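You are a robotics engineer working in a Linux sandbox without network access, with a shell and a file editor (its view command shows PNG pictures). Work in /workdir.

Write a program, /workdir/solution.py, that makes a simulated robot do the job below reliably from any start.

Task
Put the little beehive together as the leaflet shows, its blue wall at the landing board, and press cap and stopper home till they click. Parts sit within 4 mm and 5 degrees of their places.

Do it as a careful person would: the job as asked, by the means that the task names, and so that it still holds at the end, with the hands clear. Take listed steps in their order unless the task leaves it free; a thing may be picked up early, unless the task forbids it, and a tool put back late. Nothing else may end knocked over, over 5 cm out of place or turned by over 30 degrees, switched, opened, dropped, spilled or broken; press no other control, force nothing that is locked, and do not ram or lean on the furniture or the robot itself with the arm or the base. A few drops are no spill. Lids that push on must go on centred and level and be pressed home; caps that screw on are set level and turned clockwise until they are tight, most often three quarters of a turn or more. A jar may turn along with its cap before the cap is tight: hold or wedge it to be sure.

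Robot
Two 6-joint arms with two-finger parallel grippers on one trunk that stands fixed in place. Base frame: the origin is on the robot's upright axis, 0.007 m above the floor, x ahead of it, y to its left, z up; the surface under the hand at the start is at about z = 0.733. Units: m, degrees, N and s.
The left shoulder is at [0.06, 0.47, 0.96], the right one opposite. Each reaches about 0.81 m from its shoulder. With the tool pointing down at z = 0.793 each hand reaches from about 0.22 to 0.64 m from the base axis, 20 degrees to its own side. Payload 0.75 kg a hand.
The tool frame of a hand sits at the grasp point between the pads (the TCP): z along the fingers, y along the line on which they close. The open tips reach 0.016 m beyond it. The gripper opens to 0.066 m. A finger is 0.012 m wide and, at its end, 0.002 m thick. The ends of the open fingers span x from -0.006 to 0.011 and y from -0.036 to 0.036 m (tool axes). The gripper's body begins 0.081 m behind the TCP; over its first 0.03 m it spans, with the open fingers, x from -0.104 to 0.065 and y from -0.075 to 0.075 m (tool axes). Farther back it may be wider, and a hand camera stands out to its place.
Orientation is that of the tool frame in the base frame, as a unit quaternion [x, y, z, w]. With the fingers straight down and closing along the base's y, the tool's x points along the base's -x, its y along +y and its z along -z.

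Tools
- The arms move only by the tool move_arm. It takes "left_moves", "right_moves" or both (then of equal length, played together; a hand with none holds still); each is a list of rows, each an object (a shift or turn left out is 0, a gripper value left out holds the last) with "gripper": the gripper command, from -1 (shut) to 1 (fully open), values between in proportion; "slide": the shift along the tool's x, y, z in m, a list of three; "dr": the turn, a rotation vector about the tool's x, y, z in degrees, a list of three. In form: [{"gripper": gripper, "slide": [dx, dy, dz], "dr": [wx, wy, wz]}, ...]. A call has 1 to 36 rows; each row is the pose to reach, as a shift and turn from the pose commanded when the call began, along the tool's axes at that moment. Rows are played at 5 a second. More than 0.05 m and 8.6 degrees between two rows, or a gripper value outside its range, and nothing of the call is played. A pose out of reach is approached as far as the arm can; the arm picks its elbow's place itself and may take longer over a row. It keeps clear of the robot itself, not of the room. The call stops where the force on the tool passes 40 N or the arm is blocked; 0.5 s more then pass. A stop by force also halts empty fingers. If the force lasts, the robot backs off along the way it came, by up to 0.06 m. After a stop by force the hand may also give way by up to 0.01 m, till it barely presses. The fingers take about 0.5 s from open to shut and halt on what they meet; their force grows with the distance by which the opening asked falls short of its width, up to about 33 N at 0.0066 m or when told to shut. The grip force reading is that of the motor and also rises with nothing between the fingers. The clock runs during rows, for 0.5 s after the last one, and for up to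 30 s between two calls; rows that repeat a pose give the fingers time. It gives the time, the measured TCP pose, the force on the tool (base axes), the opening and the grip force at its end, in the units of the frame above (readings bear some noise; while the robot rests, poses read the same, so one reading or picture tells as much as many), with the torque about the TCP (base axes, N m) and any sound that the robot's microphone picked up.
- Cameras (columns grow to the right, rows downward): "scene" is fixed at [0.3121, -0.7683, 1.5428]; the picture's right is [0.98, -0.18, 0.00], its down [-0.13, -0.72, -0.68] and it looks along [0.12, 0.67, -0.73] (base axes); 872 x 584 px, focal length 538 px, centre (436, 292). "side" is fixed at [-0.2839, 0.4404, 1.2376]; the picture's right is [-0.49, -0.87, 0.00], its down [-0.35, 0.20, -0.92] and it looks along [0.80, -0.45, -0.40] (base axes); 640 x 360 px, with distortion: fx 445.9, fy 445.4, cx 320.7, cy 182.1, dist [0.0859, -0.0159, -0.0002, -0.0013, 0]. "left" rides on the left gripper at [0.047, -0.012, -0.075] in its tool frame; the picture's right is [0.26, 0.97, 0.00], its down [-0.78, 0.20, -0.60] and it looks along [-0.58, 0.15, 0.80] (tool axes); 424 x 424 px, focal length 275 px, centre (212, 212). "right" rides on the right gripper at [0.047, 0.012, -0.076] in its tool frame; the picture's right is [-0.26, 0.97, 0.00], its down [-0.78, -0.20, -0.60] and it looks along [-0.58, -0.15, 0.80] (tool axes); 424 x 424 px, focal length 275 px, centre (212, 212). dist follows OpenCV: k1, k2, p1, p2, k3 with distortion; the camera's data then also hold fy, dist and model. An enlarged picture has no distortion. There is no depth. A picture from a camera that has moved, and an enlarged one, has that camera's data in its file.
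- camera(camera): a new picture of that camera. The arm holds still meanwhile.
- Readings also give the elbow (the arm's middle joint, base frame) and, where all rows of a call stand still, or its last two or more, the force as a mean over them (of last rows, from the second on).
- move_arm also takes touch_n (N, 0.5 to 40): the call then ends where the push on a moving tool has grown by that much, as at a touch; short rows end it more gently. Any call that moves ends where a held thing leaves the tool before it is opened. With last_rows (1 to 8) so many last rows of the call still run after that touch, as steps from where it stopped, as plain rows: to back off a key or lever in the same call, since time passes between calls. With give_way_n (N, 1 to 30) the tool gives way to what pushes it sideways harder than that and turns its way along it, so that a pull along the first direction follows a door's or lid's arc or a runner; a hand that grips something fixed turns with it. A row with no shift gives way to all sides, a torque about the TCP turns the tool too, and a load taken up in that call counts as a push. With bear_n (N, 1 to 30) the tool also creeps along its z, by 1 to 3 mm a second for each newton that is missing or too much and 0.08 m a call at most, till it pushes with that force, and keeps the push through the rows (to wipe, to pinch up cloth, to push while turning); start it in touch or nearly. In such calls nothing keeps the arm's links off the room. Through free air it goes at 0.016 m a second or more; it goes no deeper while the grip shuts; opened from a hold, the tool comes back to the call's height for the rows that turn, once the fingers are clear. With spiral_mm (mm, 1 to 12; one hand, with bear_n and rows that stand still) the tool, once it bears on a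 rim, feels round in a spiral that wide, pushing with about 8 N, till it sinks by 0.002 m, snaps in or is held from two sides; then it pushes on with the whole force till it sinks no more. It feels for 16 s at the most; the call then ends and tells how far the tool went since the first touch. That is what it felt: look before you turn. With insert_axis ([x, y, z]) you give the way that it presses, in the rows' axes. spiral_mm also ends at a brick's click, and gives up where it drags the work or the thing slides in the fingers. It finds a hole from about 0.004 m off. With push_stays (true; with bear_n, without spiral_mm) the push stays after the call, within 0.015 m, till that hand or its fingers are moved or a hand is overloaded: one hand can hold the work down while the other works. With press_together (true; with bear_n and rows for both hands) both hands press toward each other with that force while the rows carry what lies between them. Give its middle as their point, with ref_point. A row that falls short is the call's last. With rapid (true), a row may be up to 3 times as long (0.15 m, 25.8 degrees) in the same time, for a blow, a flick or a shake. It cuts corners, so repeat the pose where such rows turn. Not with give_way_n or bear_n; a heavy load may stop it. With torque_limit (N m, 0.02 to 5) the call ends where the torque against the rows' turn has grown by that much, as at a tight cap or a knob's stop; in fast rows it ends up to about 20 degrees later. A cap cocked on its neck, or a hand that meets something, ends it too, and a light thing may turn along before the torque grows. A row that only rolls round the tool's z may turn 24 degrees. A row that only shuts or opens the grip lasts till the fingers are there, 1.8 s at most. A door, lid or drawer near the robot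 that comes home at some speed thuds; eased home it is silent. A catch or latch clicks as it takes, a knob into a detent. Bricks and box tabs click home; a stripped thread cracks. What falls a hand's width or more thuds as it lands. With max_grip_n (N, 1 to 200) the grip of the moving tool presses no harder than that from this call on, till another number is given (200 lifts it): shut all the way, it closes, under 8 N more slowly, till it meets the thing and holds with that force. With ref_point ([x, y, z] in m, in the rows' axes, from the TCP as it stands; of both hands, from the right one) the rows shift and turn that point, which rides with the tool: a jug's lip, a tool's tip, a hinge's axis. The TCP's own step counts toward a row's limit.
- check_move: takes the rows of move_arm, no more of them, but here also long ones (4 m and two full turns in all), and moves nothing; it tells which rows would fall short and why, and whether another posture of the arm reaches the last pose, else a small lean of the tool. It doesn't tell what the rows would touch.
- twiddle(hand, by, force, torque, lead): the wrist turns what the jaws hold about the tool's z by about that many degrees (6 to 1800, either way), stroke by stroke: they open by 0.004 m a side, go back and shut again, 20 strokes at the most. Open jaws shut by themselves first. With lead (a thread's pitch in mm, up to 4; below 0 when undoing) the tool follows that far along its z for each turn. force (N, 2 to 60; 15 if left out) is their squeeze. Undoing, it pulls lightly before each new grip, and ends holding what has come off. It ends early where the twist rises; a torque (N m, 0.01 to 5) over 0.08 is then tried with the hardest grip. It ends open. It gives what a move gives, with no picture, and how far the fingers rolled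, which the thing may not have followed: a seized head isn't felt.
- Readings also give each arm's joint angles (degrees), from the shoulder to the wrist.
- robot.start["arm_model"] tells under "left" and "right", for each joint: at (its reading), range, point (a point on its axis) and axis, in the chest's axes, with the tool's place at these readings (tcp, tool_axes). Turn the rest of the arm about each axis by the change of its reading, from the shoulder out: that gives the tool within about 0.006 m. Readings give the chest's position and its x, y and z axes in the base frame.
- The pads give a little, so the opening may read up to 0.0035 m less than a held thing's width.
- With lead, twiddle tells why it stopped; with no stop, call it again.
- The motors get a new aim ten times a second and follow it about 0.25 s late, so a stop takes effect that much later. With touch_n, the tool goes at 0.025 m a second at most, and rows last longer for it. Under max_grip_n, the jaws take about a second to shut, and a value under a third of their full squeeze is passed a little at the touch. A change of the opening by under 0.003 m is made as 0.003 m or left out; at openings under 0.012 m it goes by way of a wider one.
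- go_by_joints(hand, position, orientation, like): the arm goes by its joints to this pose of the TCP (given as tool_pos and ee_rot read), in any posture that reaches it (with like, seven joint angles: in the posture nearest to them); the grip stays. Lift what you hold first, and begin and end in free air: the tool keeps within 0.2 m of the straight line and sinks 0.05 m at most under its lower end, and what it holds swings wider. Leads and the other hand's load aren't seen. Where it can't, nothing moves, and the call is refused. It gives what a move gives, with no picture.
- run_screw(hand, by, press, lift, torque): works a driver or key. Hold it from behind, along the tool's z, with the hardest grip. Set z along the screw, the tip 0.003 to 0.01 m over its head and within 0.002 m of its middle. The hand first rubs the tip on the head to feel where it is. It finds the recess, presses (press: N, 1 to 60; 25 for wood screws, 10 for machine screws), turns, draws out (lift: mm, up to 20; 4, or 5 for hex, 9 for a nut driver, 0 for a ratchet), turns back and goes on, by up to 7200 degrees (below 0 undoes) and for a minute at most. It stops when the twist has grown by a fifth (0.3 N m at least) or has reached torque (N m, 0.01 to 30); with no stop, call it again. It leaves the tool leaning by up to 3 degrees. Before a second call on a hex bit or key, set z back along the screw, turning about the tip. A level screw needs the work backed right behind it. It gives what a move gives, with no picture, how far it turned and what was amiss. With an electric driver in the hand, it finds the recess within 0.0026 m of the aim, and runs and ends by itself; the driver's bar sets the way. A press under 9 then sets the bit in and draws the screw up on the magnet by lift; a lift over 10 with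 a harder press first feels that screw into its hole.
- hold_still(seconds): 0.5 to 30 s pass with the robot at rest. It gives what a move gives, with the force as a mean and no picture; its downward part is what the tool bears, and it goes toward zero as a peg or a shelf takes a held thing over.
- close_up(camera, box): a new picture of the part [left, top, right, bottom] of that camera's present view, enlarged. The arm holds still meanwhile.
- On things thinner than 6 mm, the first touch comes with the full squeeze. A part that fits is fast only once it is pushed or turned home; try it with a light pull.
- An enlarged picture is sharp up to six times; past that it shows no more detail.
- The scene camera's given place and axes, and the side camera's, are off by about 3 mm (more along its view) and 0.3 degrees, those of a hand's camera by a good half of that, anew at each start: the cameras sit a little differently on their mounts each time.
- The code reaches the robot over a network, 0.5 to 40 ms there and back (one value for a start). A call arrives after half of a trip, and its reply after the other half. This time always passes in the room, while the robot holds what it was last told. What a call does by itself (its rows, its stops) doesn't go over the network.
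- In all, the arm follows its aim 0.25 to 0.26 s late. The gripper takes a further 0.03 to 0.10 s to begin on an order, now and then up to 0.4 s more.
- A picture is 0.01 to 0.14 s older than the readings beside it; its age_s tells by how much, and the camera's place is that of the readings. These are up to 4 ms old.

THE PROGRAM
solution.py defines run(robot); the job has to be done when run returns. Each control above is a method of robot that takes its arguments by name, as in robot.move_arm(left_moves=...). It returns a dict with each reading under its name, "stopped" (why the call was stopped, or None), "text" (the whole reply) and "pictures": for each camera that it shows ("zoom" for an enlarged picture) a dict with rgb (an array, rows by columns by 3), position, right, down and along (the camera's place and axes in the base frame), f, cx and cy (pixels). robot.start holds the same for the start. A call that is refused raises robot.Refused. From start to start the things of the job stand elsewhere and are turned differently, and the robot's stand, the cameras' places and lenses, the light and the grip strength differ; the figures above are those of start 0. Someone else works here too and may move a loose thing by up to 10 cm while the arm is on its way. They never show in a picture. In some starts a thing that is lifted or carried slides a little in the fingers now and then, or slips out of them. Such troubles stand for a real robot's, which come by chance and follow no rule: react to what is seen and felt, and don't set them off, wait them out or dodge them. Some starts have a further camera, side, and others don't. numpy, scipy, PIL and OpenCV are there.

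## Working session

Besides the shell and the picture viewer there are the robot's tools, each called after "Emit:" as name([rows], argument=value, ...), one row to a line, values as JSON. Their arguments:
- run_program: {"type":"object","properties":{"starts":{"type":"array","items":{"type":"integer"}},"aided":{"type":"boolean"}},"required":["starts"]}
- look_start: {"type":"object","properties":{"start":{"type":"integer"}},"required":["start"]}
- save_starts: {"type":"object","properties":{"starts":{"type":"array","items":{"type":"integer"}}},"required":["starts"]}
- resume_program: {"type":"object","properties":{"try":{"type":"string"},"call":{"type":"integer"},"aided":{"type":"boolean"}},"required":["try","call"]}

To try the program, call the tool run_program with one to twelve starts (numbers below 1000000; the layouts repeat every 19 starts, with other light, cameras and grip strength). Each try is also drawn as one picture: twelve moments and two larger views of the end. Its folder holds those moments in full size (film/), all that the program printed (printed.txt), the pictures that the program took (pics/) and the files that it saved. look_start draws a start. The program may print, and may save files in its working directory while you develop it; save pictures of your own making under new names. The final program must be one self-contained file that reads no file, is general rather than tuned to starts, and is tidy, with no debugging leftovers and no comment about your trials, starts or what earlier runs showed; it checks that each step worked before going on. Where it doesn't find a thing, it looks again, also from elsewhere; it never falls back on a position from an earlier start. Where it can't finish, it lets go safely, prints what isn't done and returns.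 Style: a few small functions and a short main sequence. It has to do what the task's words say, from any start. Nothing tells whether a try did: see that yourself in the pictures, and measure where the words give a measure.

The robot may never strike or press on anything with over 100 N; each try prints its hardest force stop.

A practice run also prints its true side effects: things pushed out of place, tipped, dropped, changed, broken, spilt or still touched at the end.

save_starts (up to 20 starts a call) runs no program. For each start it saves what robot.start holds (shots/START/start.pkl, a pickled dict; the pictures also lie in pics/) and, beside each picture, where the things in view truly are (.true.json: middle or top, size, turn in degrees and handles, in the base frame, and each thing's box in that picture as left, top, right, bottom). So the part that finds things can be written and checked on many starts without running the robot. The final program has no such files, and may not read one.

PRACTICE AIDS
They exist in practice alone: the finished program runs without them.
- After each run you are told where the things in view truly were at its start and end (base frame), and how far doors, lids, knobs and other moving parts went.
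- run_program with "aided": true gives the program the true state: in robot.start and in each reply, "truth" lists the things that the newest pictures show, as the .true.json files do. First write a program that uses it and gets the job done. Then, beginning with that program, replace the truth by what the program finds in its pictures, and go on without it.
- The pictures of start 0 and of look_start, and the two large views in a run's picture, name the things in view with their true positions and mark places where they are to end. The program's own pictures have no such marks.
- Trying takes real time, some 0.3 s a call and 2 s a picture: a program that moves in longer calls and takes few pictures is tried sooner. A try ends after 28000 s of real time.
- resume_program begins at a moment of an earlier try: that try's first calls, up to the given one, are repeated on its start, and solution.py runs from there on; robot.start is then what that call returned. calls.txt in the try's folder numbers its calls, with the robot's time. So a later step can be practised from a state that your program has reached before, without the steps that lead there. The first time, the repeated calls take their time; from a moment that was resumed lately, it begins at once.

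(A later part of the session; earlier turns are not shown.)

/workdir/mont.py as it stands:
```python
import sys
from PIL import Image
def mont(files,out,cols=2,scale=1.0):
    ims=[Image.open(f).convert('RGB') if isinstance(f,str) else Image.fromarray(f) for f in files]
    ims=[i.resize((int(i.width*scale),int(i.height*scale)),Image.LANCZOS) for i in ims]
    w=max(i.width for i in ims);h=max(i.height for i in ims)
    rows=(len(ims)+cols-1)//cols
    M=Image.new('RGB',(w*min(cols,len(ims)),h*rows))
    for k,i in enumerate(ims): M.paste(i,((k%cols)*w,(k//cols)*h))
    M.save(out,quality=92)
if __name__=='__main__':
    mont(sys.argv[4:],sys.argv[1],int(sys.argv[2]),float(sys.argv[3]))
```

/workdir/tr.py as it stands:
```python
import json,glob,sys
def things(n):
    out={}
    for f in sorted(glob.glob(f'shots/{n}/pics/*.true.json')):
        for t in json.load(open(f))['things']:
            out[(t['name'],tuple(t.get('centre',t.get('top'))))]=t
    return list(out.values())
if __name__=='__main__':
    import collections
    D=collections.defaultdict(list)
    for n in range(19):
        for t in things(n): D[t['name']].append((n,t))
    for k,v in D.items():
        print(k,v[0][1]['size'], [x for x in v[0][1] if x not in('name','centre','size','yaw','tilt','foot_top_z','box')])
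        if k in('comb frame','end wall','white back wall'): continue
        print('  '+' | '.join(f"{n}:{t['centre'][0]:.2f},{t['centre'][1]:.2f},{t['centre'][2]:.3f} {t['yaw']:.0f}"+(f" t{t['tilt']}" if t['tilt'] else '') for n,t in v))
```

View /workdir/v/a.jpg

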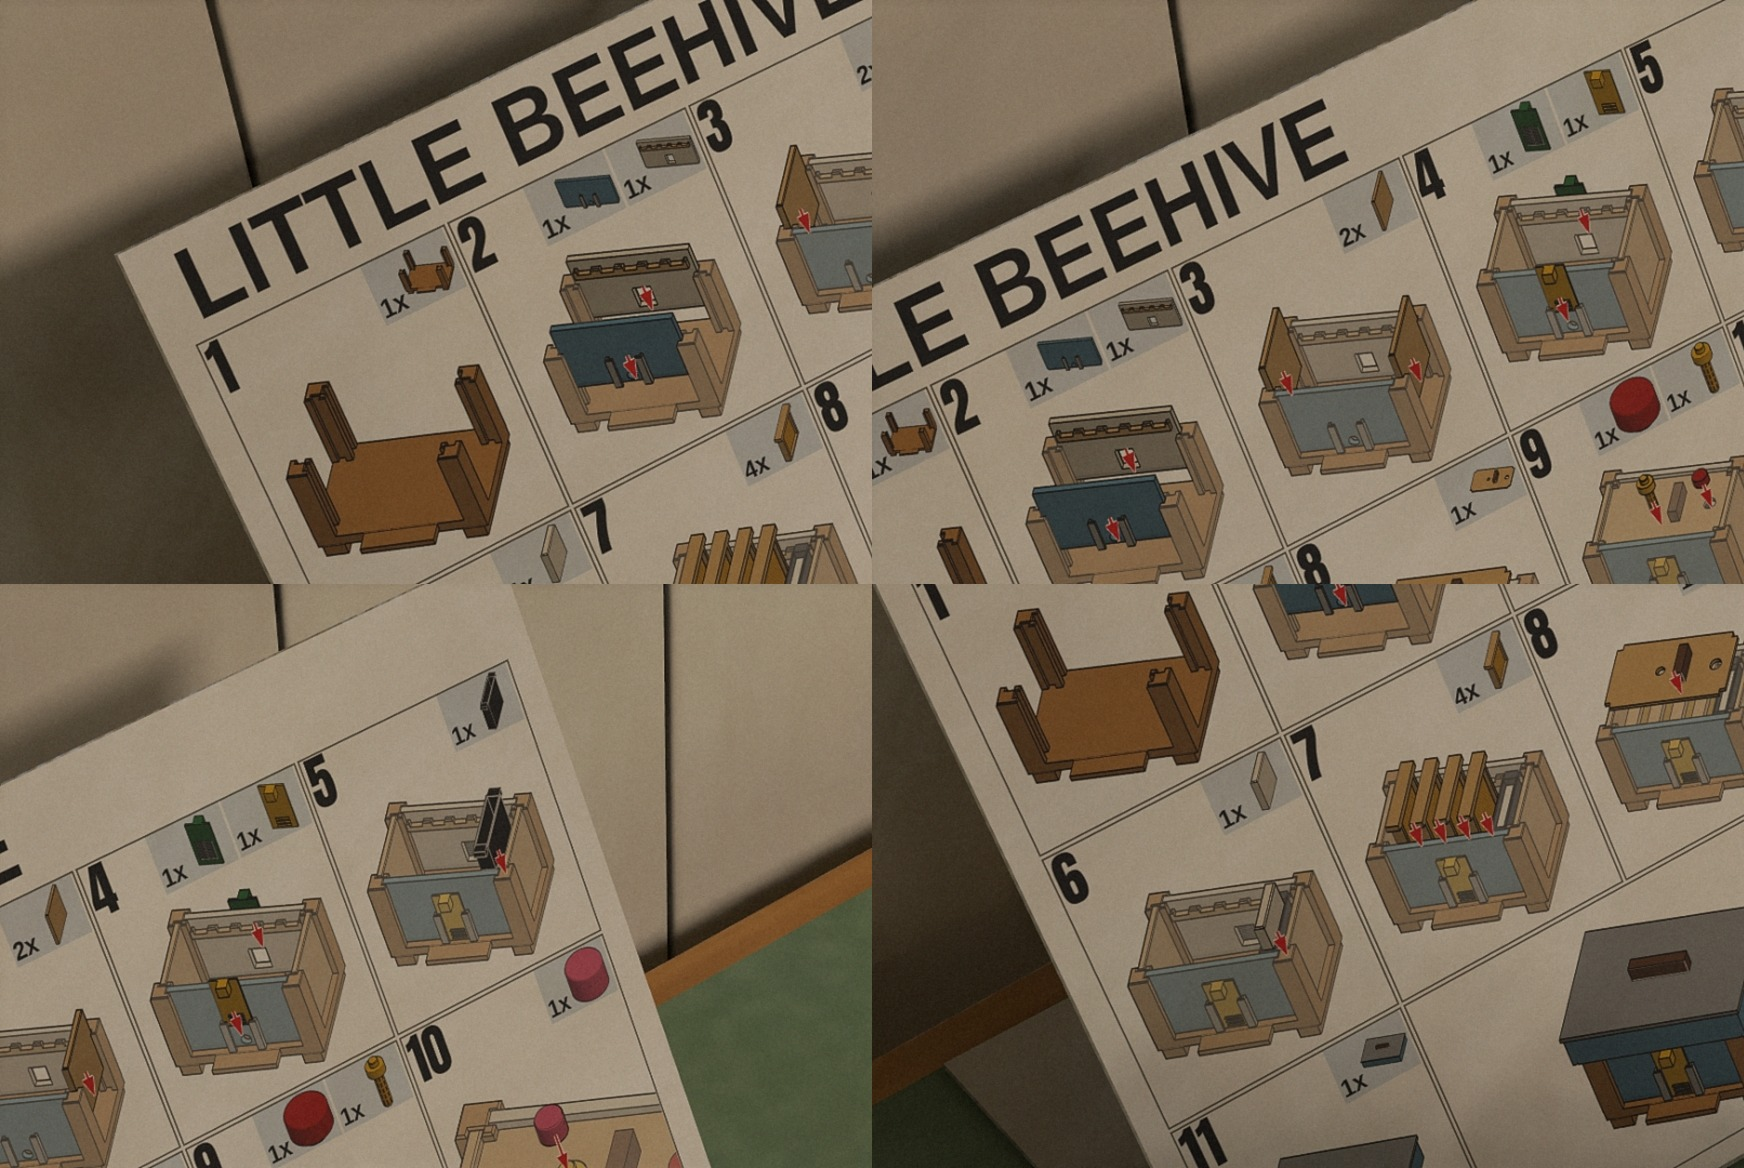

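View /workdir/v/b.jpg

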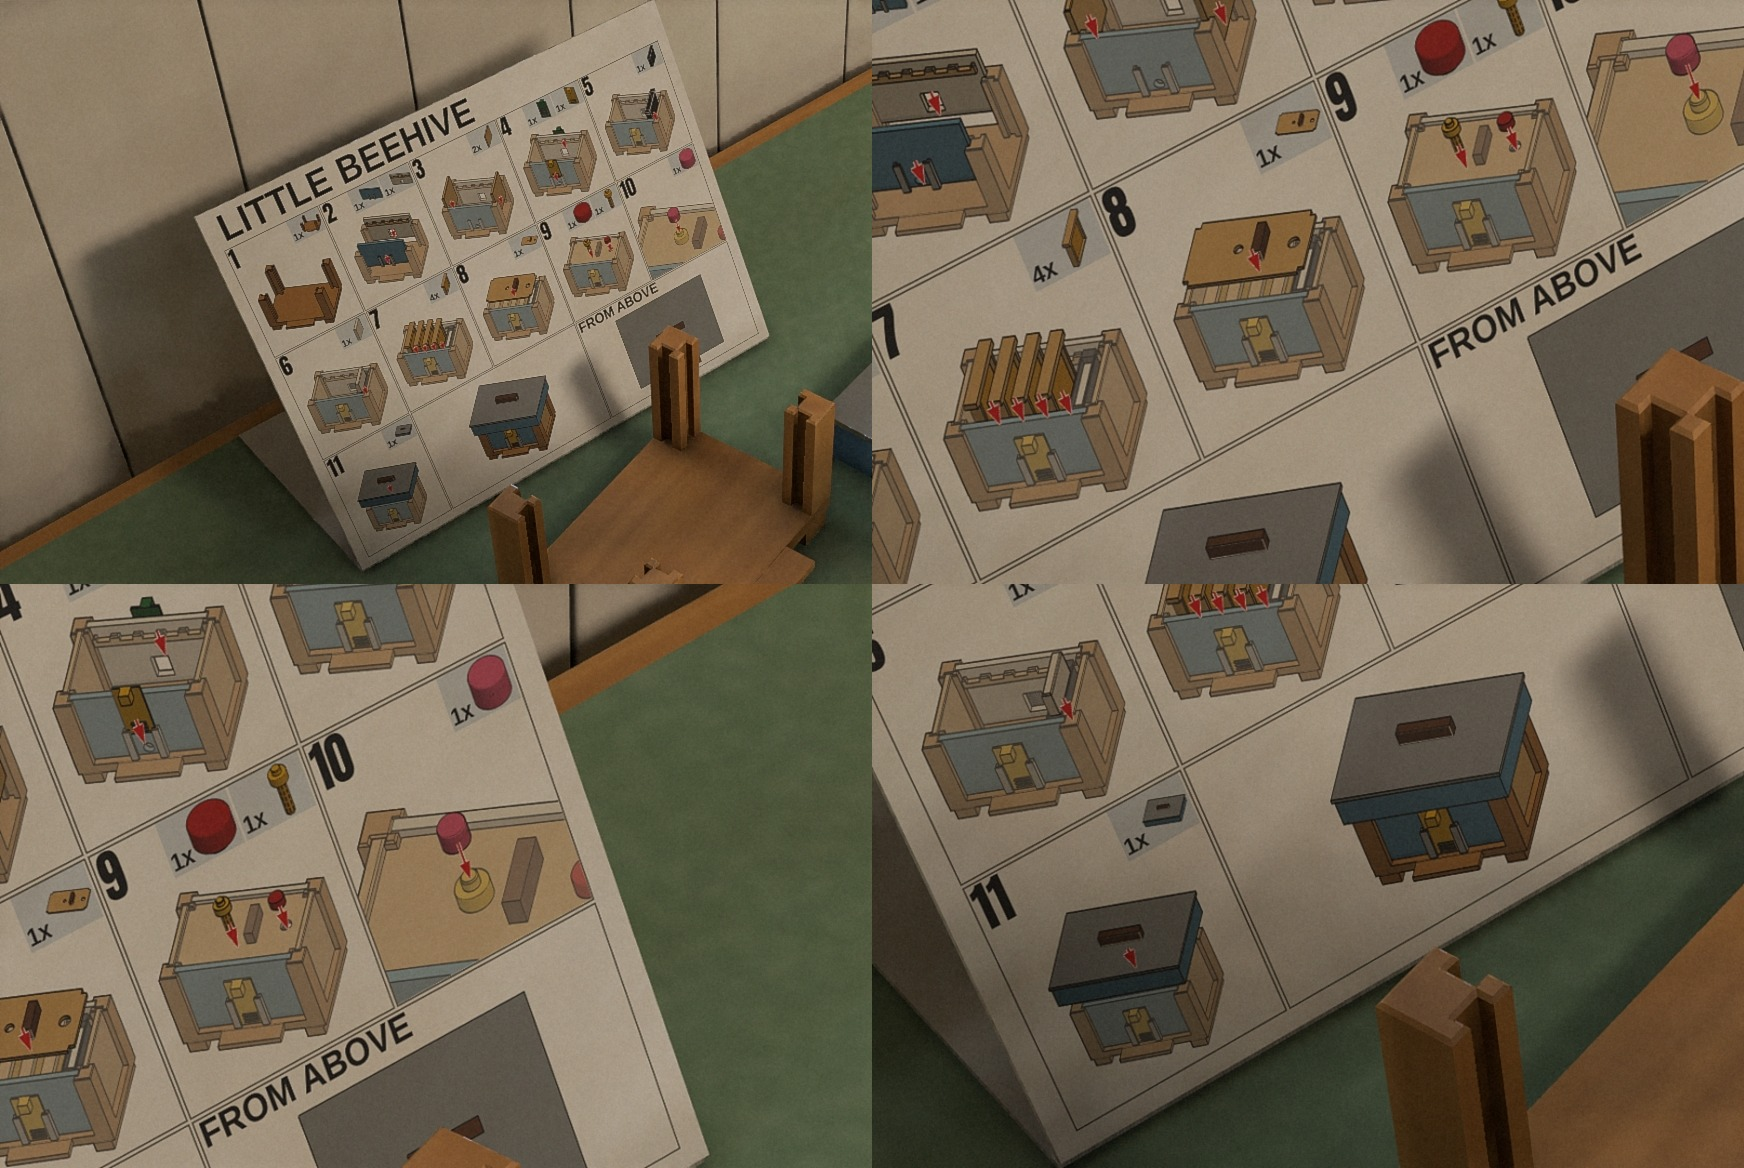

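```bash
cd /workdir
cat > solution.py <<'E'
import numpy as np, json, pickle
def run(robot):
    s=robot.start
    p=s['pictures']['scene']
    T=s['truth']
    print(str(T)[:600])
    if isinstance(T,dict): T=T.get('things') or T.get('scene')
    if isinstance(T,dict): T=T['things']
    done=set(); out=[]
    for t in T:
        if t['name'] in done or t['name'] in('end wall','white back wall','sugar slab'): continue
        done.add(t['name'])
        d=np.array(t['centre'])-p['position']; z=d@p['along']
        u=p['cx']+p['f']*(d@p['right'])/z; v=p['cy']+p['f']*(d@p['down'])/z
        h=max(48,p['f']*np.linalg.norm(t['size'])/z*0.5); w=h*872/584
        u=np.clip(u,w,872-w); v=np.clip(v,h,584-h)
        r=robot.close_up(camera='scene',box=[int(u-w),int(v-h),int(u+w),int(v+h)])
        out.append((t['name'],r['pictures']['zoom']))
    pickle.dump((T,out),open('z.pkl','wb'))
E
```

```text
(no output)
```

Emit:
run_program(starts=[1,8,11], aided=true)

```text
start 1: the program ran to its end; ended at 0 s after 9 calls; force stops 0; side effects: none; picture: runs/003_start1/film.png
truly, at the start (base frame, m): hive floor middle [0.597, 0.237, 0.816], turned -86.0 degrees; blue front wall middle [0.569, 0.512, 0.807], turned -70.0 degrees; white back wall middle [0.616, 0.529, 0.807], turned -70.0 degrees; end wall middle [0.526, 0.496, 0.807], turned -70.0 degrees; end wall middle [0.487, 0.482, 0.807], turned -70.0 degrees; yellow entrance slide middle [0.383, -0.024, 0.752], turned 63.0 degrees; green vent slide middle [0.479, 0.088, 0.752], turned -163.0 degrees; comb frame middle [0.299, 0.531, 0.797], turned -70.0 degrees; comb frame middle [0.314, 0.49, 0.797], turned -70.0 degrees; comb frame middle [0.329, 0.449, 0.797], turned -70.0 degrees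; comb frame middle [0.345, 0.408, 0.797], turned -70.0 degrees; black feeder middle [0.361, 0.363, 0.797], turned -70.0 degrees; sugar slab middle [0.377, 0.32, 0.793], turned -70.0 degrees; crown board middle [0.471, -0.195, 0.76], turned -97.0 degrees; queen cage middle [0.457, 0.179, 0.784], turned 165.0 degrees; hive roof middle [0.646, -0.07, 0.783], turned -77.0 degrees
truly, at the end (base frame, m): hive floor middle [0.597, 0.237, 0.816], turned -86.0 degrees; blue front wall middle [0.569, 0.512, 0.807], turned -70.0 degrees; white back wall middle [0.616, 0.529, 0.807], turned -70.0 degrees; end wall middle [0.526, 0.496, 0.807], turned -70.0 degrees; end wall middle [0.487, 0.482, 0.807], turned -70.0 degrees; yellow entrance slide middle [0.383, -0.024, 0.752], turned 63.0 degrees; green vent slide middle [0.479, 0.088, 0.752], turned -163.0 degrees; comb frame middle [0.299, 0.531, 0.797], turned -70.0 degrees; comb frame middle [0.314, 0.49, 0.797], turned -70.0 degrees; comb frame middle [0.329, 0.449, 0.797], turned -70.0 degrees; comb frame middle [0.345, 0.408, 0.797], turned -70.0 degrees; black feeder middle [0.361, 0.363, 0.797], turned -70.0 degrees; sugar slab middle [0.377, 0.32, 0.793], turned -70.0 degrees; crown board middle [0.471, -0.195, 0.76], turned -97.0 degrees; queen cage middle [0.457, 0.179, 0.784], turned 165.0 degrees; hive roof middle [0.646, -0.07, 0.783], turned -77.0 degrees
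[{'name': 'hive floor', 'centre': [0.597, 0.237, 0.816], 'size': [0.23, 0.181, 0.135], 'yaw': -86.0, 'tilt': 0, 'foot_top_z': [0.749, 0.884]}, {'name': 'blue front wall', 'centre': [0.569, 0.512, 0.807], 'size': [0.185, 0.026, 0.105], 'yaw': -70.0, 'tilt': 0, 'foot_top_z': [0.755, 0.86]}, {'name': 'white back wall', 'centre': [0.616, 0.529, 0.807], 'size': [0.185, 0.026, 0.105], 'yaw': -70.0, 'tilt': 0, 'foot_top_z': [0.755, 0.86]}, {'name': 'end wall', 'centre': [0.526, 0.496, 0.807], 'size': [0.109, 0.01, 0.105], 'yaw': -70.0, 'tilt': 0, 'foot_top_z': [0.755, 0.86]}, {'name': 'end wall', 'ce

start 8: the program ran to its end; ended at 0 s after 9 calls; force stops 0; side effects: none; picture: runs/003_start8/film.png
truly, at the start (base frame, m): hive floor middle [0.627, -0.104, 0.804], turned -95.0 degrees; blue front wall middle [0.659, 0.184, 0.795], turned -93.0 degrees; white back wall middle [0.709, 0.181, 0.795], turned -93.0 degrees; end wall middle [0.613, 0.186, 0.795], turned -93.0 degrees; end wall middle [0.571, 0.188, 0.795], turned -93.0 degrees; yellow entrance slide middle [0.389, -0.208, 0.74], turned -158.0 degrees; green vent slide middle [0.354, -0.081, 0.74], turned -117.0 degrees; comb frame middle [0.42, 0.259, 0.785], turned -96.0 degrees; comb frame middle [0.415, 0.215, 0.785], turned -96.0 degrees; comb frame middle [0.41, 0.171, 0.785], turned -96.0 degrees; comb frame middle [0.406, 0.128, 0.785], turned -96.0 degrees; black feeder middle [0.4, 0.081, 0.785], turned -96.0 degrees; sugar slab middle [0.395, 0.035, 0.781], turned -96.0 degrees; crown board middle [0.426, -0.406, 0.748], turned -79.0 degrees; queen cage middle [0.474, -0.161, 0.772], turned -70.0 degrees; hive roof middle [0.653, -0.393, 0.771], turned -70.0 degrees
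truly, at the end (base frame, m): hive floor middle [0.627, -0.104, 0.804], turned -95.0 degrees; blue front wall middle [0.659, 0.184, 0.795], turned -93.0 degrees; white back wall middle [0.709, 0.181, 0.795], turned -93.0 degrees; end wall middle [0.613, 0.186, 0.795], turned -93.0 degrees; end wall middle [0.571, 0.188, 0.795], turned -93.0 degrees; yellow entrance slide middle [0.389, -0.208, 0.74], turned -158.0 degrees; green vent slide middle [0.354, -0.081, 0.74], turned -117.0 degrees; comb frame middle [0.42, 0.259, 0.785], turned -96.0 degrees; comb frame middle [0.415, 0.215, 0.785], turned -96.0 degrees; comb frame middle [0.41, 0.171, 0.785], turned -96.0 degrees; comb frame middle [0.406, 0.128, 0.785], turned -96.0 degrees; black feeder middle [0.4, 0.081, 0.785], turned -96.0 degrees; sugar slab middle [0.395, 0.035, 0.781], turned -96.0 degrees; crown board middle [0.426, -0.406, 0.748], turned -79.0 degrees; queen cage middle [0.474, -0.161, 0.772], turned -70.0 degrees; hive roof middle [0.653, -0.393, 0.771], turned -70.0 degrees
[{'name': 'hive floor', 'centre': [0.627, -0.104, 0.804], 'size': [0.23, 0.181, 0.135], 'yaw': -95.0, 'tilt': 0, 'foot_top_z': [0.737, 0.872]}, {'name': 'blue front wall', 'centre': [0.659, 0.184, 0.795], 'size': [0.185, 0.026, 0.105], 'yaw': -93.0, 'tilt': 0, 'foot_top_z': [0.743, 0.848]}, {'name': 'white back wall', 'centre': [0.709, 0.181, 0.795], 'size': [0.185, 0.026, 0.105], 'yaw': -93.0, 'tilt': 0, 'foot_top_z': [0.743, 0.848]}, {'name': 'end wall', 'centre': [0.613, 0.186, 0.795], 'size': [0.109, 0.01, 0.105], 'yaw': -93.0, 'tilt': 0, 'foot_top_z': [0.743, 0.848]}, {'name': 'end wall',

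start 11: the program ran to its end; ended at 0 s after 9 calls; force stops 0; side effects: none; picture: runs/003_start11/film.png
truly, at the start (base frame, m): hive floor middle [0.594, -0.09, 0.807], turned -127.0 degrees; blue front wall middle [0.766, 0.121, 0.798], turned -123.0 degrees; white back wall middle [0.808, 0.093, 0.798], turned -123.0 degrees; end wall middle [0.728, 0.146, 0.798], turned -123.0 degrees; end wall middle [0.692, 0.169, 0.798], turned -123.0 degrees; yellow entrance slide middle [0.414, -0.212, 0.748], turned 126.0 degrees; green vent slide middle [0.528, 0.047, 0.743], turned 96.0 degrees; comb frame middle [0.671, 0.323, 0.788], turned -126.0 degrees; comb frame middle [0.645, 0.287, 0.788], turned -126.0 degrees; comb frame middle [0.619, 0.252, 0.788], turned -126.0 degrees; comb frame middle [0.593, 0.216, 0.788], turned -126.0 degrees; black feeder middle [0.566, 0.178, 0.788], turned -126.0 degrees; sugar slab middle [0.539, 0.141, 0.784], turned -126.0 degrees; crown board middle [0.243, -0.262, 0.751], turned -115.0 degrees; queen cage middle [0.383, 0.041, 0.775], turned 149.0 degrees; hive roof middle [0.413, -0.391, 0.774], turned -139.0 degrees
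truly, at the end (base frame, m): hive floor middle [0.594, -0.09, 0.807], turned -127.0 degrees; blue front wall middle [0.766, 0.121, 0.798], turned -123.0 degrees; white back wall middle [0.808, 0.093, 0.798], turned -123.0 degrees; end wall middle [0.728, 0.146, 0.798], turned -123.0 degrees; end wall middle [0.692, 0.169, 0.798], turned -123.0 degrees; yellow entrance slide middle [0.414, -0.212, 0.748], turned 126.0 degrees; green vent slide middle [0.528, 0.047, 0.743], turned 96.0 degrees; comb frame middle [0.671, 0.323, 0.788], turned -126.0 degrees; comb frame middle [0.645, 0.287, 0.788], turned -126.0 degrees; comb frame middle [0.619, 0.252, 0.788], turned -126.0 degrees; comb frame middle [0.593, 0.216, 0.788], turned -126.0 degrees; black feeder middle [0.566, 0.178, 0.788], turned -126.0 degrees; sugar slab middle [0.539, 0.141, 0.784], turned -126.0 degrees; crown board middle [0.243, -0.262, 0.751], turned -115.0 degrees; queen cage middle [0.383, 0.041, 0.775], turned 149.0 degrees; hive roof middle [0.413, -0.391, 0.774], turned -139.0 degrees
[{'name': 'hive floor', 'centre': [0.594, -0.09, 0.807], 'size': [0.23, 0.181, 0.135], 'yaw': -127.0, 'tilt': 0, 'foot_top_z': [0.74, 0.875]}, {'name': 'blue front wall', 'centre': [0.766, 0.121, 0.798], 'size': [0.185, 0.026, 0.105], 'yaw': -123.0, 'tilt': 0, 'foot_top_z': [0.746, 0.851]}, {'name': 'white back wall', 'centre': [0.808, 0.093, 0.798], 'size': [0.185, 0.026, 0.105], 'yaw': -123.0, 'tilt': 0, 'foot_top_z': [0.746, 0.851]}, {'name': 'end wall', 'centre': [0.728, 0.146, 0.798], 'size': [0.109, 0.01, 0.105], 'yaw': -123.0, 'tilt': 0, 'foot_top_z': [0.746, 0.851]}, {'name': 'end wall
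```

```bash
cd /workdir; ls runs runs/003*
```

```text
runs:
002_start16
003_start1
003_start11
003_start8

runs/003_start1:
calls.txt
film
film.png
pics
printed.txt
solution.py
z.pkl

runs/003_start11:
calls.txt
film
film.png
pics
printed.txt
solution.py
z.pkl

runs/003_start8:
calls.txt
film
film.png
pics
printed.txt
solution.py
z.pkl
```

```bash
cd /workdir; python3 mont.py v/a.jpg 2 1 runs/003_start1/pics/00[12]_zoom.png runs/003_start8/pics/001_zoom.png runs/003_start11/pics/001_zoom.png; python3 mont.py v/b.jpg 3 0.667 runs/003_start1/pics/00[34568]_zoom.png runs/003_start11/pics/00[3567]_zoom.png
```

```text
(no output)
```

View /workdir/v/a.jpg

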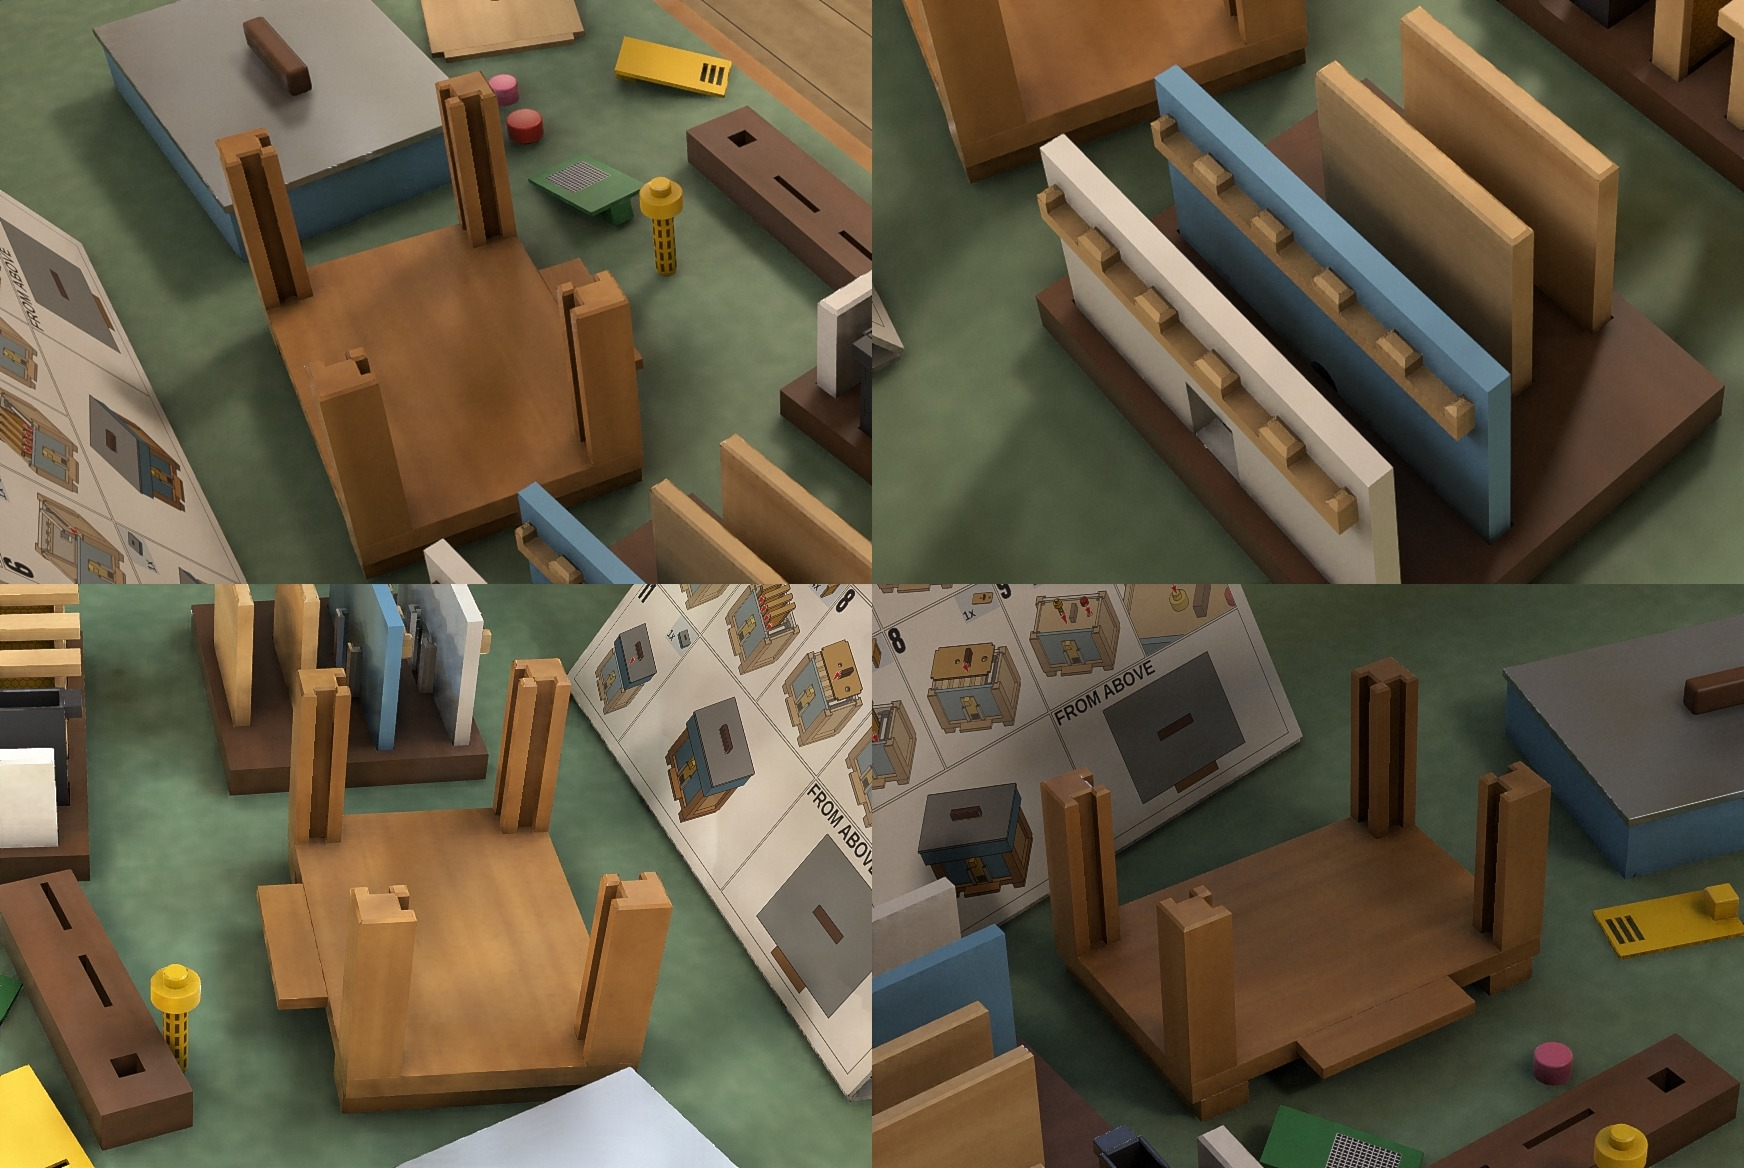

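View /workdir/v/b.jpg

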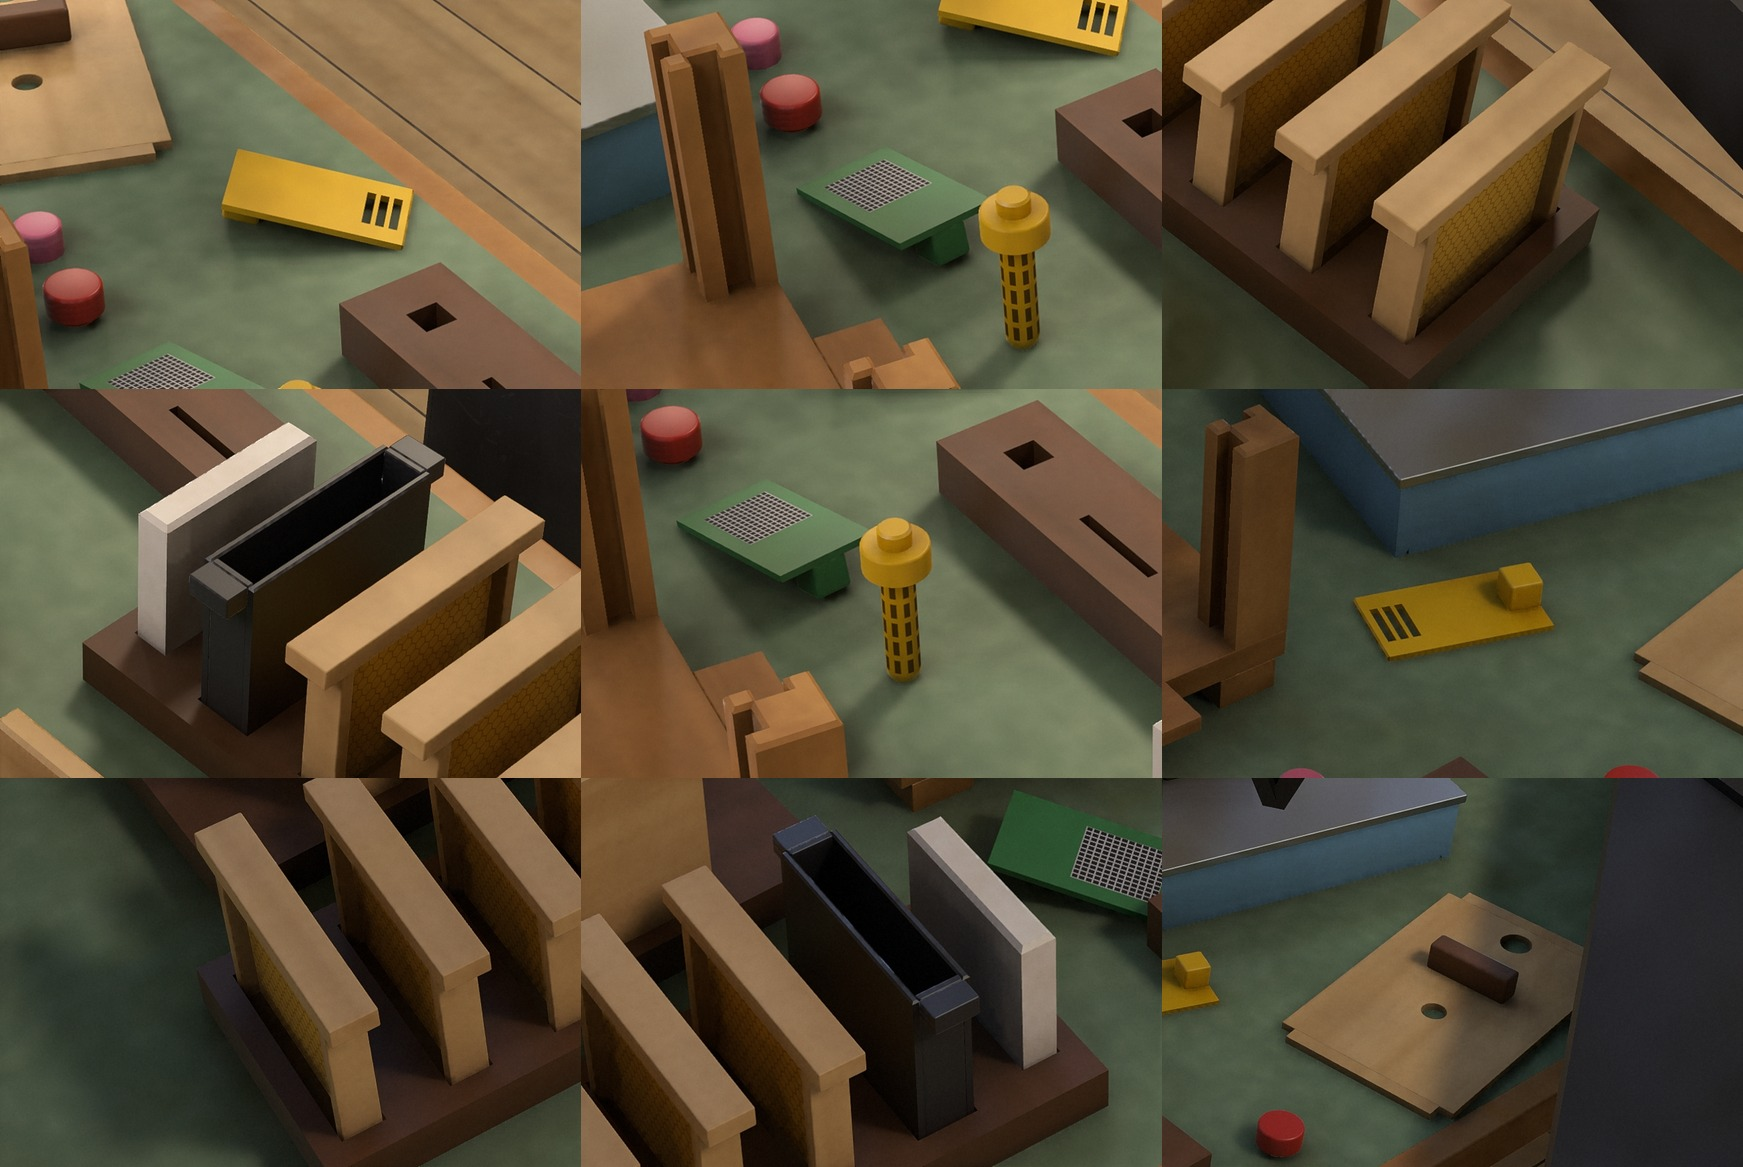

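```bash
cd /workdir; cat > solution.py <<'E'
import numpy as np, time, pickle
from scipy.spatial.transform import Rotation as Ro
def down(yaw,tilt=0):
    return Ro.from_euler('z',yaw,degrees=True)*Ro.from_euler('y',-tilt,degrees=True)*Ro.from_quat([0,1,0,0])
def run(robot):
    def show(r,h='right',full=False):
        print(r['text'] if full else (r['clock'],r['stopped'],r[h+'_tool_pos'],r[h+'_ee_rot'],r[h+'_wrist_force'],r[h+'_finger_gap']),list(r['pictures']))
    T={t['name']:t for t in robot.start['truth']}
    f=T['hive floor']; c=np.array(f['centre']); Rz=Ro.from_euler('z',f['yaw'],degrees=True)
    post=c+Rz.apply([0.101,-0.050,0.055])
    R=down(f['yaw']+90)
    t=time.time()
    r=robot.go_by_joints(hand='right',position=list(post+[0,0,0.08]),orientation=list(R.as_quat())); show(r,full=True); print(post,time.time()-t)
    t=time.time(); robot.camera(camera='right'); print('cam',time.time()-t)
    t=time.time(); robot.close_up(camera='right',box=[140,130,280,270]); print('zoom',time.time()-t)
    t=time.time(); r=robot.move_arm(right_moves=[{'slide':[0,0,0.01*k]} for k in range(1,9)]); show(r,full=True); print(time.time()-t)
    r=robot.move_arm(right_moves=[{'gripper':-1}]); show(r)
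    r=robot.move_arm(right_moves=[{'slide':[0,-0.005*k,0]} for k in range(1,15)]); show(r)
    r=robot.move_arm(right_moves=[{'slide':[0,0,-0.005*k]} for k in range(1,9)]); show(r)
    robot.camera(camera='scene')
    r=robot.move_arm(right_moves=[{'slide':[0,0,0.005*k]} for k in range(1,9)]); show(r)
    r=robot.move_arm(right_moves=[{'gripper':1}]); show(r)
    r=robot.move_arm(right_moves=[{'slide':[0,0,-0.02*k]} for k in range(1,6)]); show(r)
    e=T['comb frame']; c=np.array(e['centre'])+[0,0,0.03]
    R=down(e['yaw']+90)
    r=robot.go_by_joints(hand='left',position=list(c+[0,0,0.08]),orientation=list(R.as_quat())); show(r,'left')
    r=robot.move_arm(left_moves=[{'gripper':0.2,'slide':[0,0,0.01*k]} for k in range(0,9)]); show(r,'left')
    r=robot.move_arm(left_moves=[{'gripper':-1}]); show(r,'left')
    r=robot.move_arm(left_moves=[{'slide':[-0.003*k,0,0]} for k in range(1,10)]); show(r,'left')
    robot.camera(camera='left')
    print(robot.check_move(left_moves=[{'slide':[-0.6,0,-0.2]}])['text'])
E
```

```text
(no output)
```

Emit:
run_program(starts=[4], aided=true)

```text
start 4: the program ran to its end; ended at 22 s after 17 calls; force stops 0; side effects: mh frame3 is still touched; picture: runs/004_start4/film.png
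truly, at the start (base frame, m): hive floor middle [0.507, -0.066, 0.8], turned -86.0 degrees; blue front wall middle [0.556, 0.206, 0.791], turned -78.0 degrees; white back wall middle [0.605, 0.217, 0.791], turned -78.0 degrees; end wall middle [0.511, 0.196, 0.791], turned -78.0 degrees; end wall middle [0.47, 0.187, 0.791], turned -78.0 degrees; yellow entrance slide middle [0.401, -0.143, 0.735], turned 97.0 degrees; green vent slide middle [0.327, -0.23, 0.735], turned 148.0 degrees; comb frame middle [0.325, 0.352, 0.781], turned -86.0 degrees; comb frame middle [0.329, 0.308, 0.781], turned -86.0 degrees; comb frame middle [0.332, 0.264, 0.781], turned -86.0 degrees; comb frame middle [0.335, 0.22, 0.781], turned -86.0 degrees; black feeder middle [0.338, 0.173, 0.781], turned -86.0 degrees; sugar slab middle [0.341, 0.128, 0.776], turned -86.0 degrees; crown board middle [0.356, -0.412, 0.744], turned -90.0 degrees; queen cage middle [0.663, -0.129, 0.767], turned 139.0 degrees; hive roof middle [0.589, -0.434, 0.766], turned 169.0 degrees
truly, at the end (base frame, m): hive floor middle [0.499, -0.129, 0.8], turned -81.0 degrees; blue front wall middle [0.556, 0.206, 0.791], turned -78.0 degrees; white back wall middle [0.605, 0.217, 0.791], turned -78.0 degrees; end wall middle [0.511, 0.196, 0.791], turned -78.0 degrees; end wall middle [0.47, 0.187, 0.791], turned -78.0 degrees; yellow entrance slide middle [0.385, -0.155, 0.735], turned 87.0 degrees; green vent slide middle [0.327, -0.23, 0.735], turned 148.0 degrees; comb frame middle [0.326, 0.352, 0.781], turned -86.0 degrees; comb frame middle [0.329, 0.308, 0.781], turned -86.0 degrees; comb frame middle [0.332, 0.264, 0.781], turned -86.0 degrees; comb frame middle [0.344, 0.216, 0.79], turned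 -88.0 degrees; black feeder middle [0.338, 0.173, 0.781], turned -86.0 degrees; sugar slab middle [0.341, 0.128, 0.776], turned -86.0 degrees; crown board middle [0.356, -0.412, 0.744], turned -90.0 degrees; queen cage middle [0.663, -0.129, 0.767], turned 139.0 degrees; hive roof middle [0.589, -0.434, 0.766], turned 169.0 degrees
0.4029, 1.242]
right_tool_pos: [0.4652, -0.173, 0.9318]
right_ee_rot: [-0.029, 1.0, -0.004, -0.005]
right_wrist_force: [1.8, 0.7, 2.5]
right_ft_torque: [-0.14, 0.1, 0.01]
right_finger_gap: 0.0661
right_grasp_force: 0.0
right_joint angles: [36.2, 32.0, 0.0, 67.9, 0.1, 80.9, 32.9]
right_elbow: [0.229, -0.346, 1.183]
chest position: [0.0002, 0.0, 0.9598]
chest axes: [[1.0, 0.0, 0.0], [0.0, 1.0, 0.0], [0.0, 0.0, 1.0]] []
[ 0.4641672  -0.17024179  0.855     ] 0.7937965393066406
cam 0.3378908634185791
zoom 0.25685882568359375
clock: 3.4
left_tool_pos: [0.4039, 0.2376, 1.0135]
left_ee_rot: [0.002, 1.0, 0.004, -0.005]
left_wrist_force: [1.6, -1.0, 0.9]
left_ft_torque: [0.09, -0.03, 0.01]
left_finger_gap: 0.0661
left_grasp_force: 0.1
left_joint angles: [34.0, 11.7, 0.0, 83.7, 0.0, 85.4, 33.7]
left_elbow: [0.1589, 0.4029, 1.242]
right_tool_pos: [0.4633, -0.1716, 0.8525]
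right_ee_rot: [-0.033, 0.999, -0.004, -0.004]
right_wrist_force: [0.9, 0.3, 2.8]
right_ft_torque: [-0.07, 0.17, -0.04]
right_finger_gap: 0.0661
right_grasp_force: 0.0
right_joint angles: [36.5, 36.5, 0.0, 75.7, 0.0, 68.4, 32.7]
right_elbow: [0.2419, -0.3349, 1.166]
right joints allow a turn about the tool's z of: [140.0, -200.0]
chest position: [0.0002, 0.0, 0.9598]
chest axes: [[1.0, 0.0, 0.0], [0.0, 1.0, 0.0], [0.0, 0.0, 1.0]] []
1.165851354598999
(4.3, None, [0.4637, -0.1726, 0.8511], [-0.033, 0.999, -0.005, -0.003], [-1.4, -1.8, 5.5], 0.0277) []
(7.6, None, [0.457, -0.2146, 0.8507], [-0.065, 0.998, 0.006, -0.007], [5.2, 11.8, 5.6], 0.0277) []
(9.7, None, [0.4592, -0.2419, 0.8686], [-0.042, 0.999, -0.014, -0.029], [1.4, 2.0, -9.9], 0.0284) []
(11.9, None, [0.464, -0.2394, 0.8517], [-0.051, 0.999, -0.006, -0.009], [-1.0, -0.5, 5.9], 0.0281) []
(13.4, None, [0.4635, -0.2392, 0.8517], [-0.053, 0.998, -0.006, -0.011], [-3.8, -1.6, -0.4], 0.0661) []
(14.9, None, [0.464, -0.2409, 0.9352], [-0.038, 0.999, -0.01, -0.019], [0.0, 0.0, -4.1], 0.0661) []
(16.1, None, [0.3345, 0.222, 0.8862], [-0.036, 0.999, 0.005, -0.004], [2.8, -1.8, 0.6], 0.0661) []
(18.7, None, [0.3342, 0.2216, 0.8098], [-0.036, 0.999, 0.003, -0.004], [0.0, -1.0, 2.4], 0.04) []
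(19.6, None, [0.3343, 0.2218, 0.8094], [-0.036, 0.999, 0.003, -0.004], [0.6, 0.0, 4.0], 0.014) []
(21.9, None, [0.3532, 0.2181, 0.8114], [-0.031, 0.999, 0.003, -0.004], [-8.2, 4.4, 12.9], 0.0131) []
left hand would fall short: row 1 (row 1: joint 2 at its end (1 is at the shoulder); short by 0.375 m and 0.0 degrees; no clear posture reaches the last pose from here)
```

```bash
cd /workdir; ls runs/004*/pics | grep png | tr '\n' ' '; head -c 2600 runs/004*/printed.txt
```

```text
000_left.png 000_right.png 000_scene.png 000_side.png 002_right.png 003_zoom.png 009_scene.png 019_left.png clock: 1.2
left_tool_pos: [0.4039, 0.2376, 1.0135]
left_ee_rot: [0.002, 1.0, 0.004, -0.005]
left_wrist_force: [0.4, -0.2, 1.1]
left_ft_torque: [0.1, -0.06, -0.01]
left_finger_gap: 0.0661
left_grasp_force: 0.1
left_joint angles: [34.0, 11.7, 0.0, 83.7, 0.0, 85.4, 33.7]
left_elbow: [0.1589, 0.4029, 1.242]
right_tool_pos: [0.4652, -0.173, 0.9318]
right_ee_rot: [-0.029, 1.0, -0.004, -0.005]
right_wrist_force: [1.8, 0.7, 2.5]
right_ft_torque: [-0.14, 0.1, 0.01]
right_finger_gap: 0.0661
right_grasp_force: 0.0
right_joint angles: [36.2, 32.0, 0.0, 67.9, 0.1, 80.9, 32.9]
right_elbow: [0.229, -0.346, 1.183]
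chest position: [0.0002, 0.0, 0.9598]
chest axes: [[1.0, 0.0, 0.0], [0.0, 1.0, 0.0], [0.0, 0.0, 1.0]] []
[ 0.4641672  -0.17024179  0.855     ] 0.7937965393066406
cam 0.3378908634185791
zoom 0.25685882568359375
clock: 3.4
left_tool_pos: [0.4039, 0.2376, 1.0135]
left_ee_rot: [0.002, 1.0, 0.004, -0.005]
left_wrist_force: [1.6, -1.0, 0.9]
left_ft_torque: [0.09, -0.03, 0.01]
left_finger_gap: 0.0661
left_grasp_force: 0.1
left_joint angles: [34.0, 11.7, 0.0, 83.7, 0.0, 85.4, 33.7]
left_elbow: [0.1589, 0.4029, 1.242]
right_tool_pos: [0.4633, -0.1716, 0.8525]
right_ee_rot: [-0.033, 0.999, -0.004, -0.004]
right_wrist_force: [0.9, 0.3, 2.8]
right_ft_torque: [-0.07, 0.17, -0.04]
right_finger_gap: 0.0661
right_grasp_force: 0.0
right_joint angles: [36.5, 36.5, 0.0, 75.7, 0.0, 68.4, 32.7]
right_elbow: [0.2419, -0.3349, 1.166]
right joints allow a turn about the tool's z of: [140.0, -200.0]
chest position: [0.0002, 0.0, 0.9598]
chest axes: [[1.0, 0.0, 0.0], [0.0, 1.0, 0.0], [0.0, 0.0, 1.0]] []
1.165851354598999
(4.3, None, [0.4637, -0.1726, 0.8511], [-0.033, 0.999, -0.005, -0.003], [-1.4, -1.8, 5.5], 0.0277) []
(7.6, None, [0.457, -0.2146, 0.8507], [-0.065, 0.998, 0.006, -0.007], [5.2, 11.8, 5.6], 0.0277) []
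(9.7, None, [0.4592, -0.2419, 0.8686], [-0.042, 0.999, -0.014, -0.029], [1.4, 2.0, -9.9], 0.0284) []
(11.9, None, [0.464, -0.2394, 0.8517], [-0.051, 0.999, -0.006, -0.009], [-1.0, -0.5, 5.9], 0.0281) []
(13.4, None, [0.4635, -0.2392, 0.8517], [-0.053, 0.998, -0.006, -0.011], [-3.8, -1.6, -0.4], 0.0661) []
(14.9, None, [0.464, -0.2409, 0.9352], [-0.038, 0.999, -0.01, -0.019], [0.0, 0.0, -4.1], 0.0661) []
(16.1, None, [0.3345, 0.222, 0.8862], [-0.036, 0.999, 0.005, -0.004], [2.8, -1.8, 0.6], 0.0661) []
(18.7, None, [0.3342, 0.2216, 0.8098], [-0.036, 0.999, 0.003, -0.004], [0.0, -1.0, 2.4], 0.04) []
(19.6, None, [0.3343, 0.2218, 0.8094], [-0.036, 0.999, 0.003, -0.004], [0.6, 0.0, 4.0], 0.014) []
(21.9, None, [0.3532, 0.2181, 0.8114], [-0.031, 0.999, 0.003, -0.004], [-8.2, 4.
```

```bash
cd /workdir; P=runs/004_start4/pics; python3 mont.py v/a.jpg 3 1 $P/002_right.png $P/003_zoom.png $P/019_left.png; cat $P/003_zoom.json
```

```text
{"position": [0.417, -0.1615, 1.0079], "right": [0.1971, 0.9803, -0.0085], "down": [0.7915, -0.154, 0.5913], "along": [0.5784, -0.1232, -0.8064], "f": 833.3, "cx": 218.1, "cy": 248.3, "age_s": 0.124}
```

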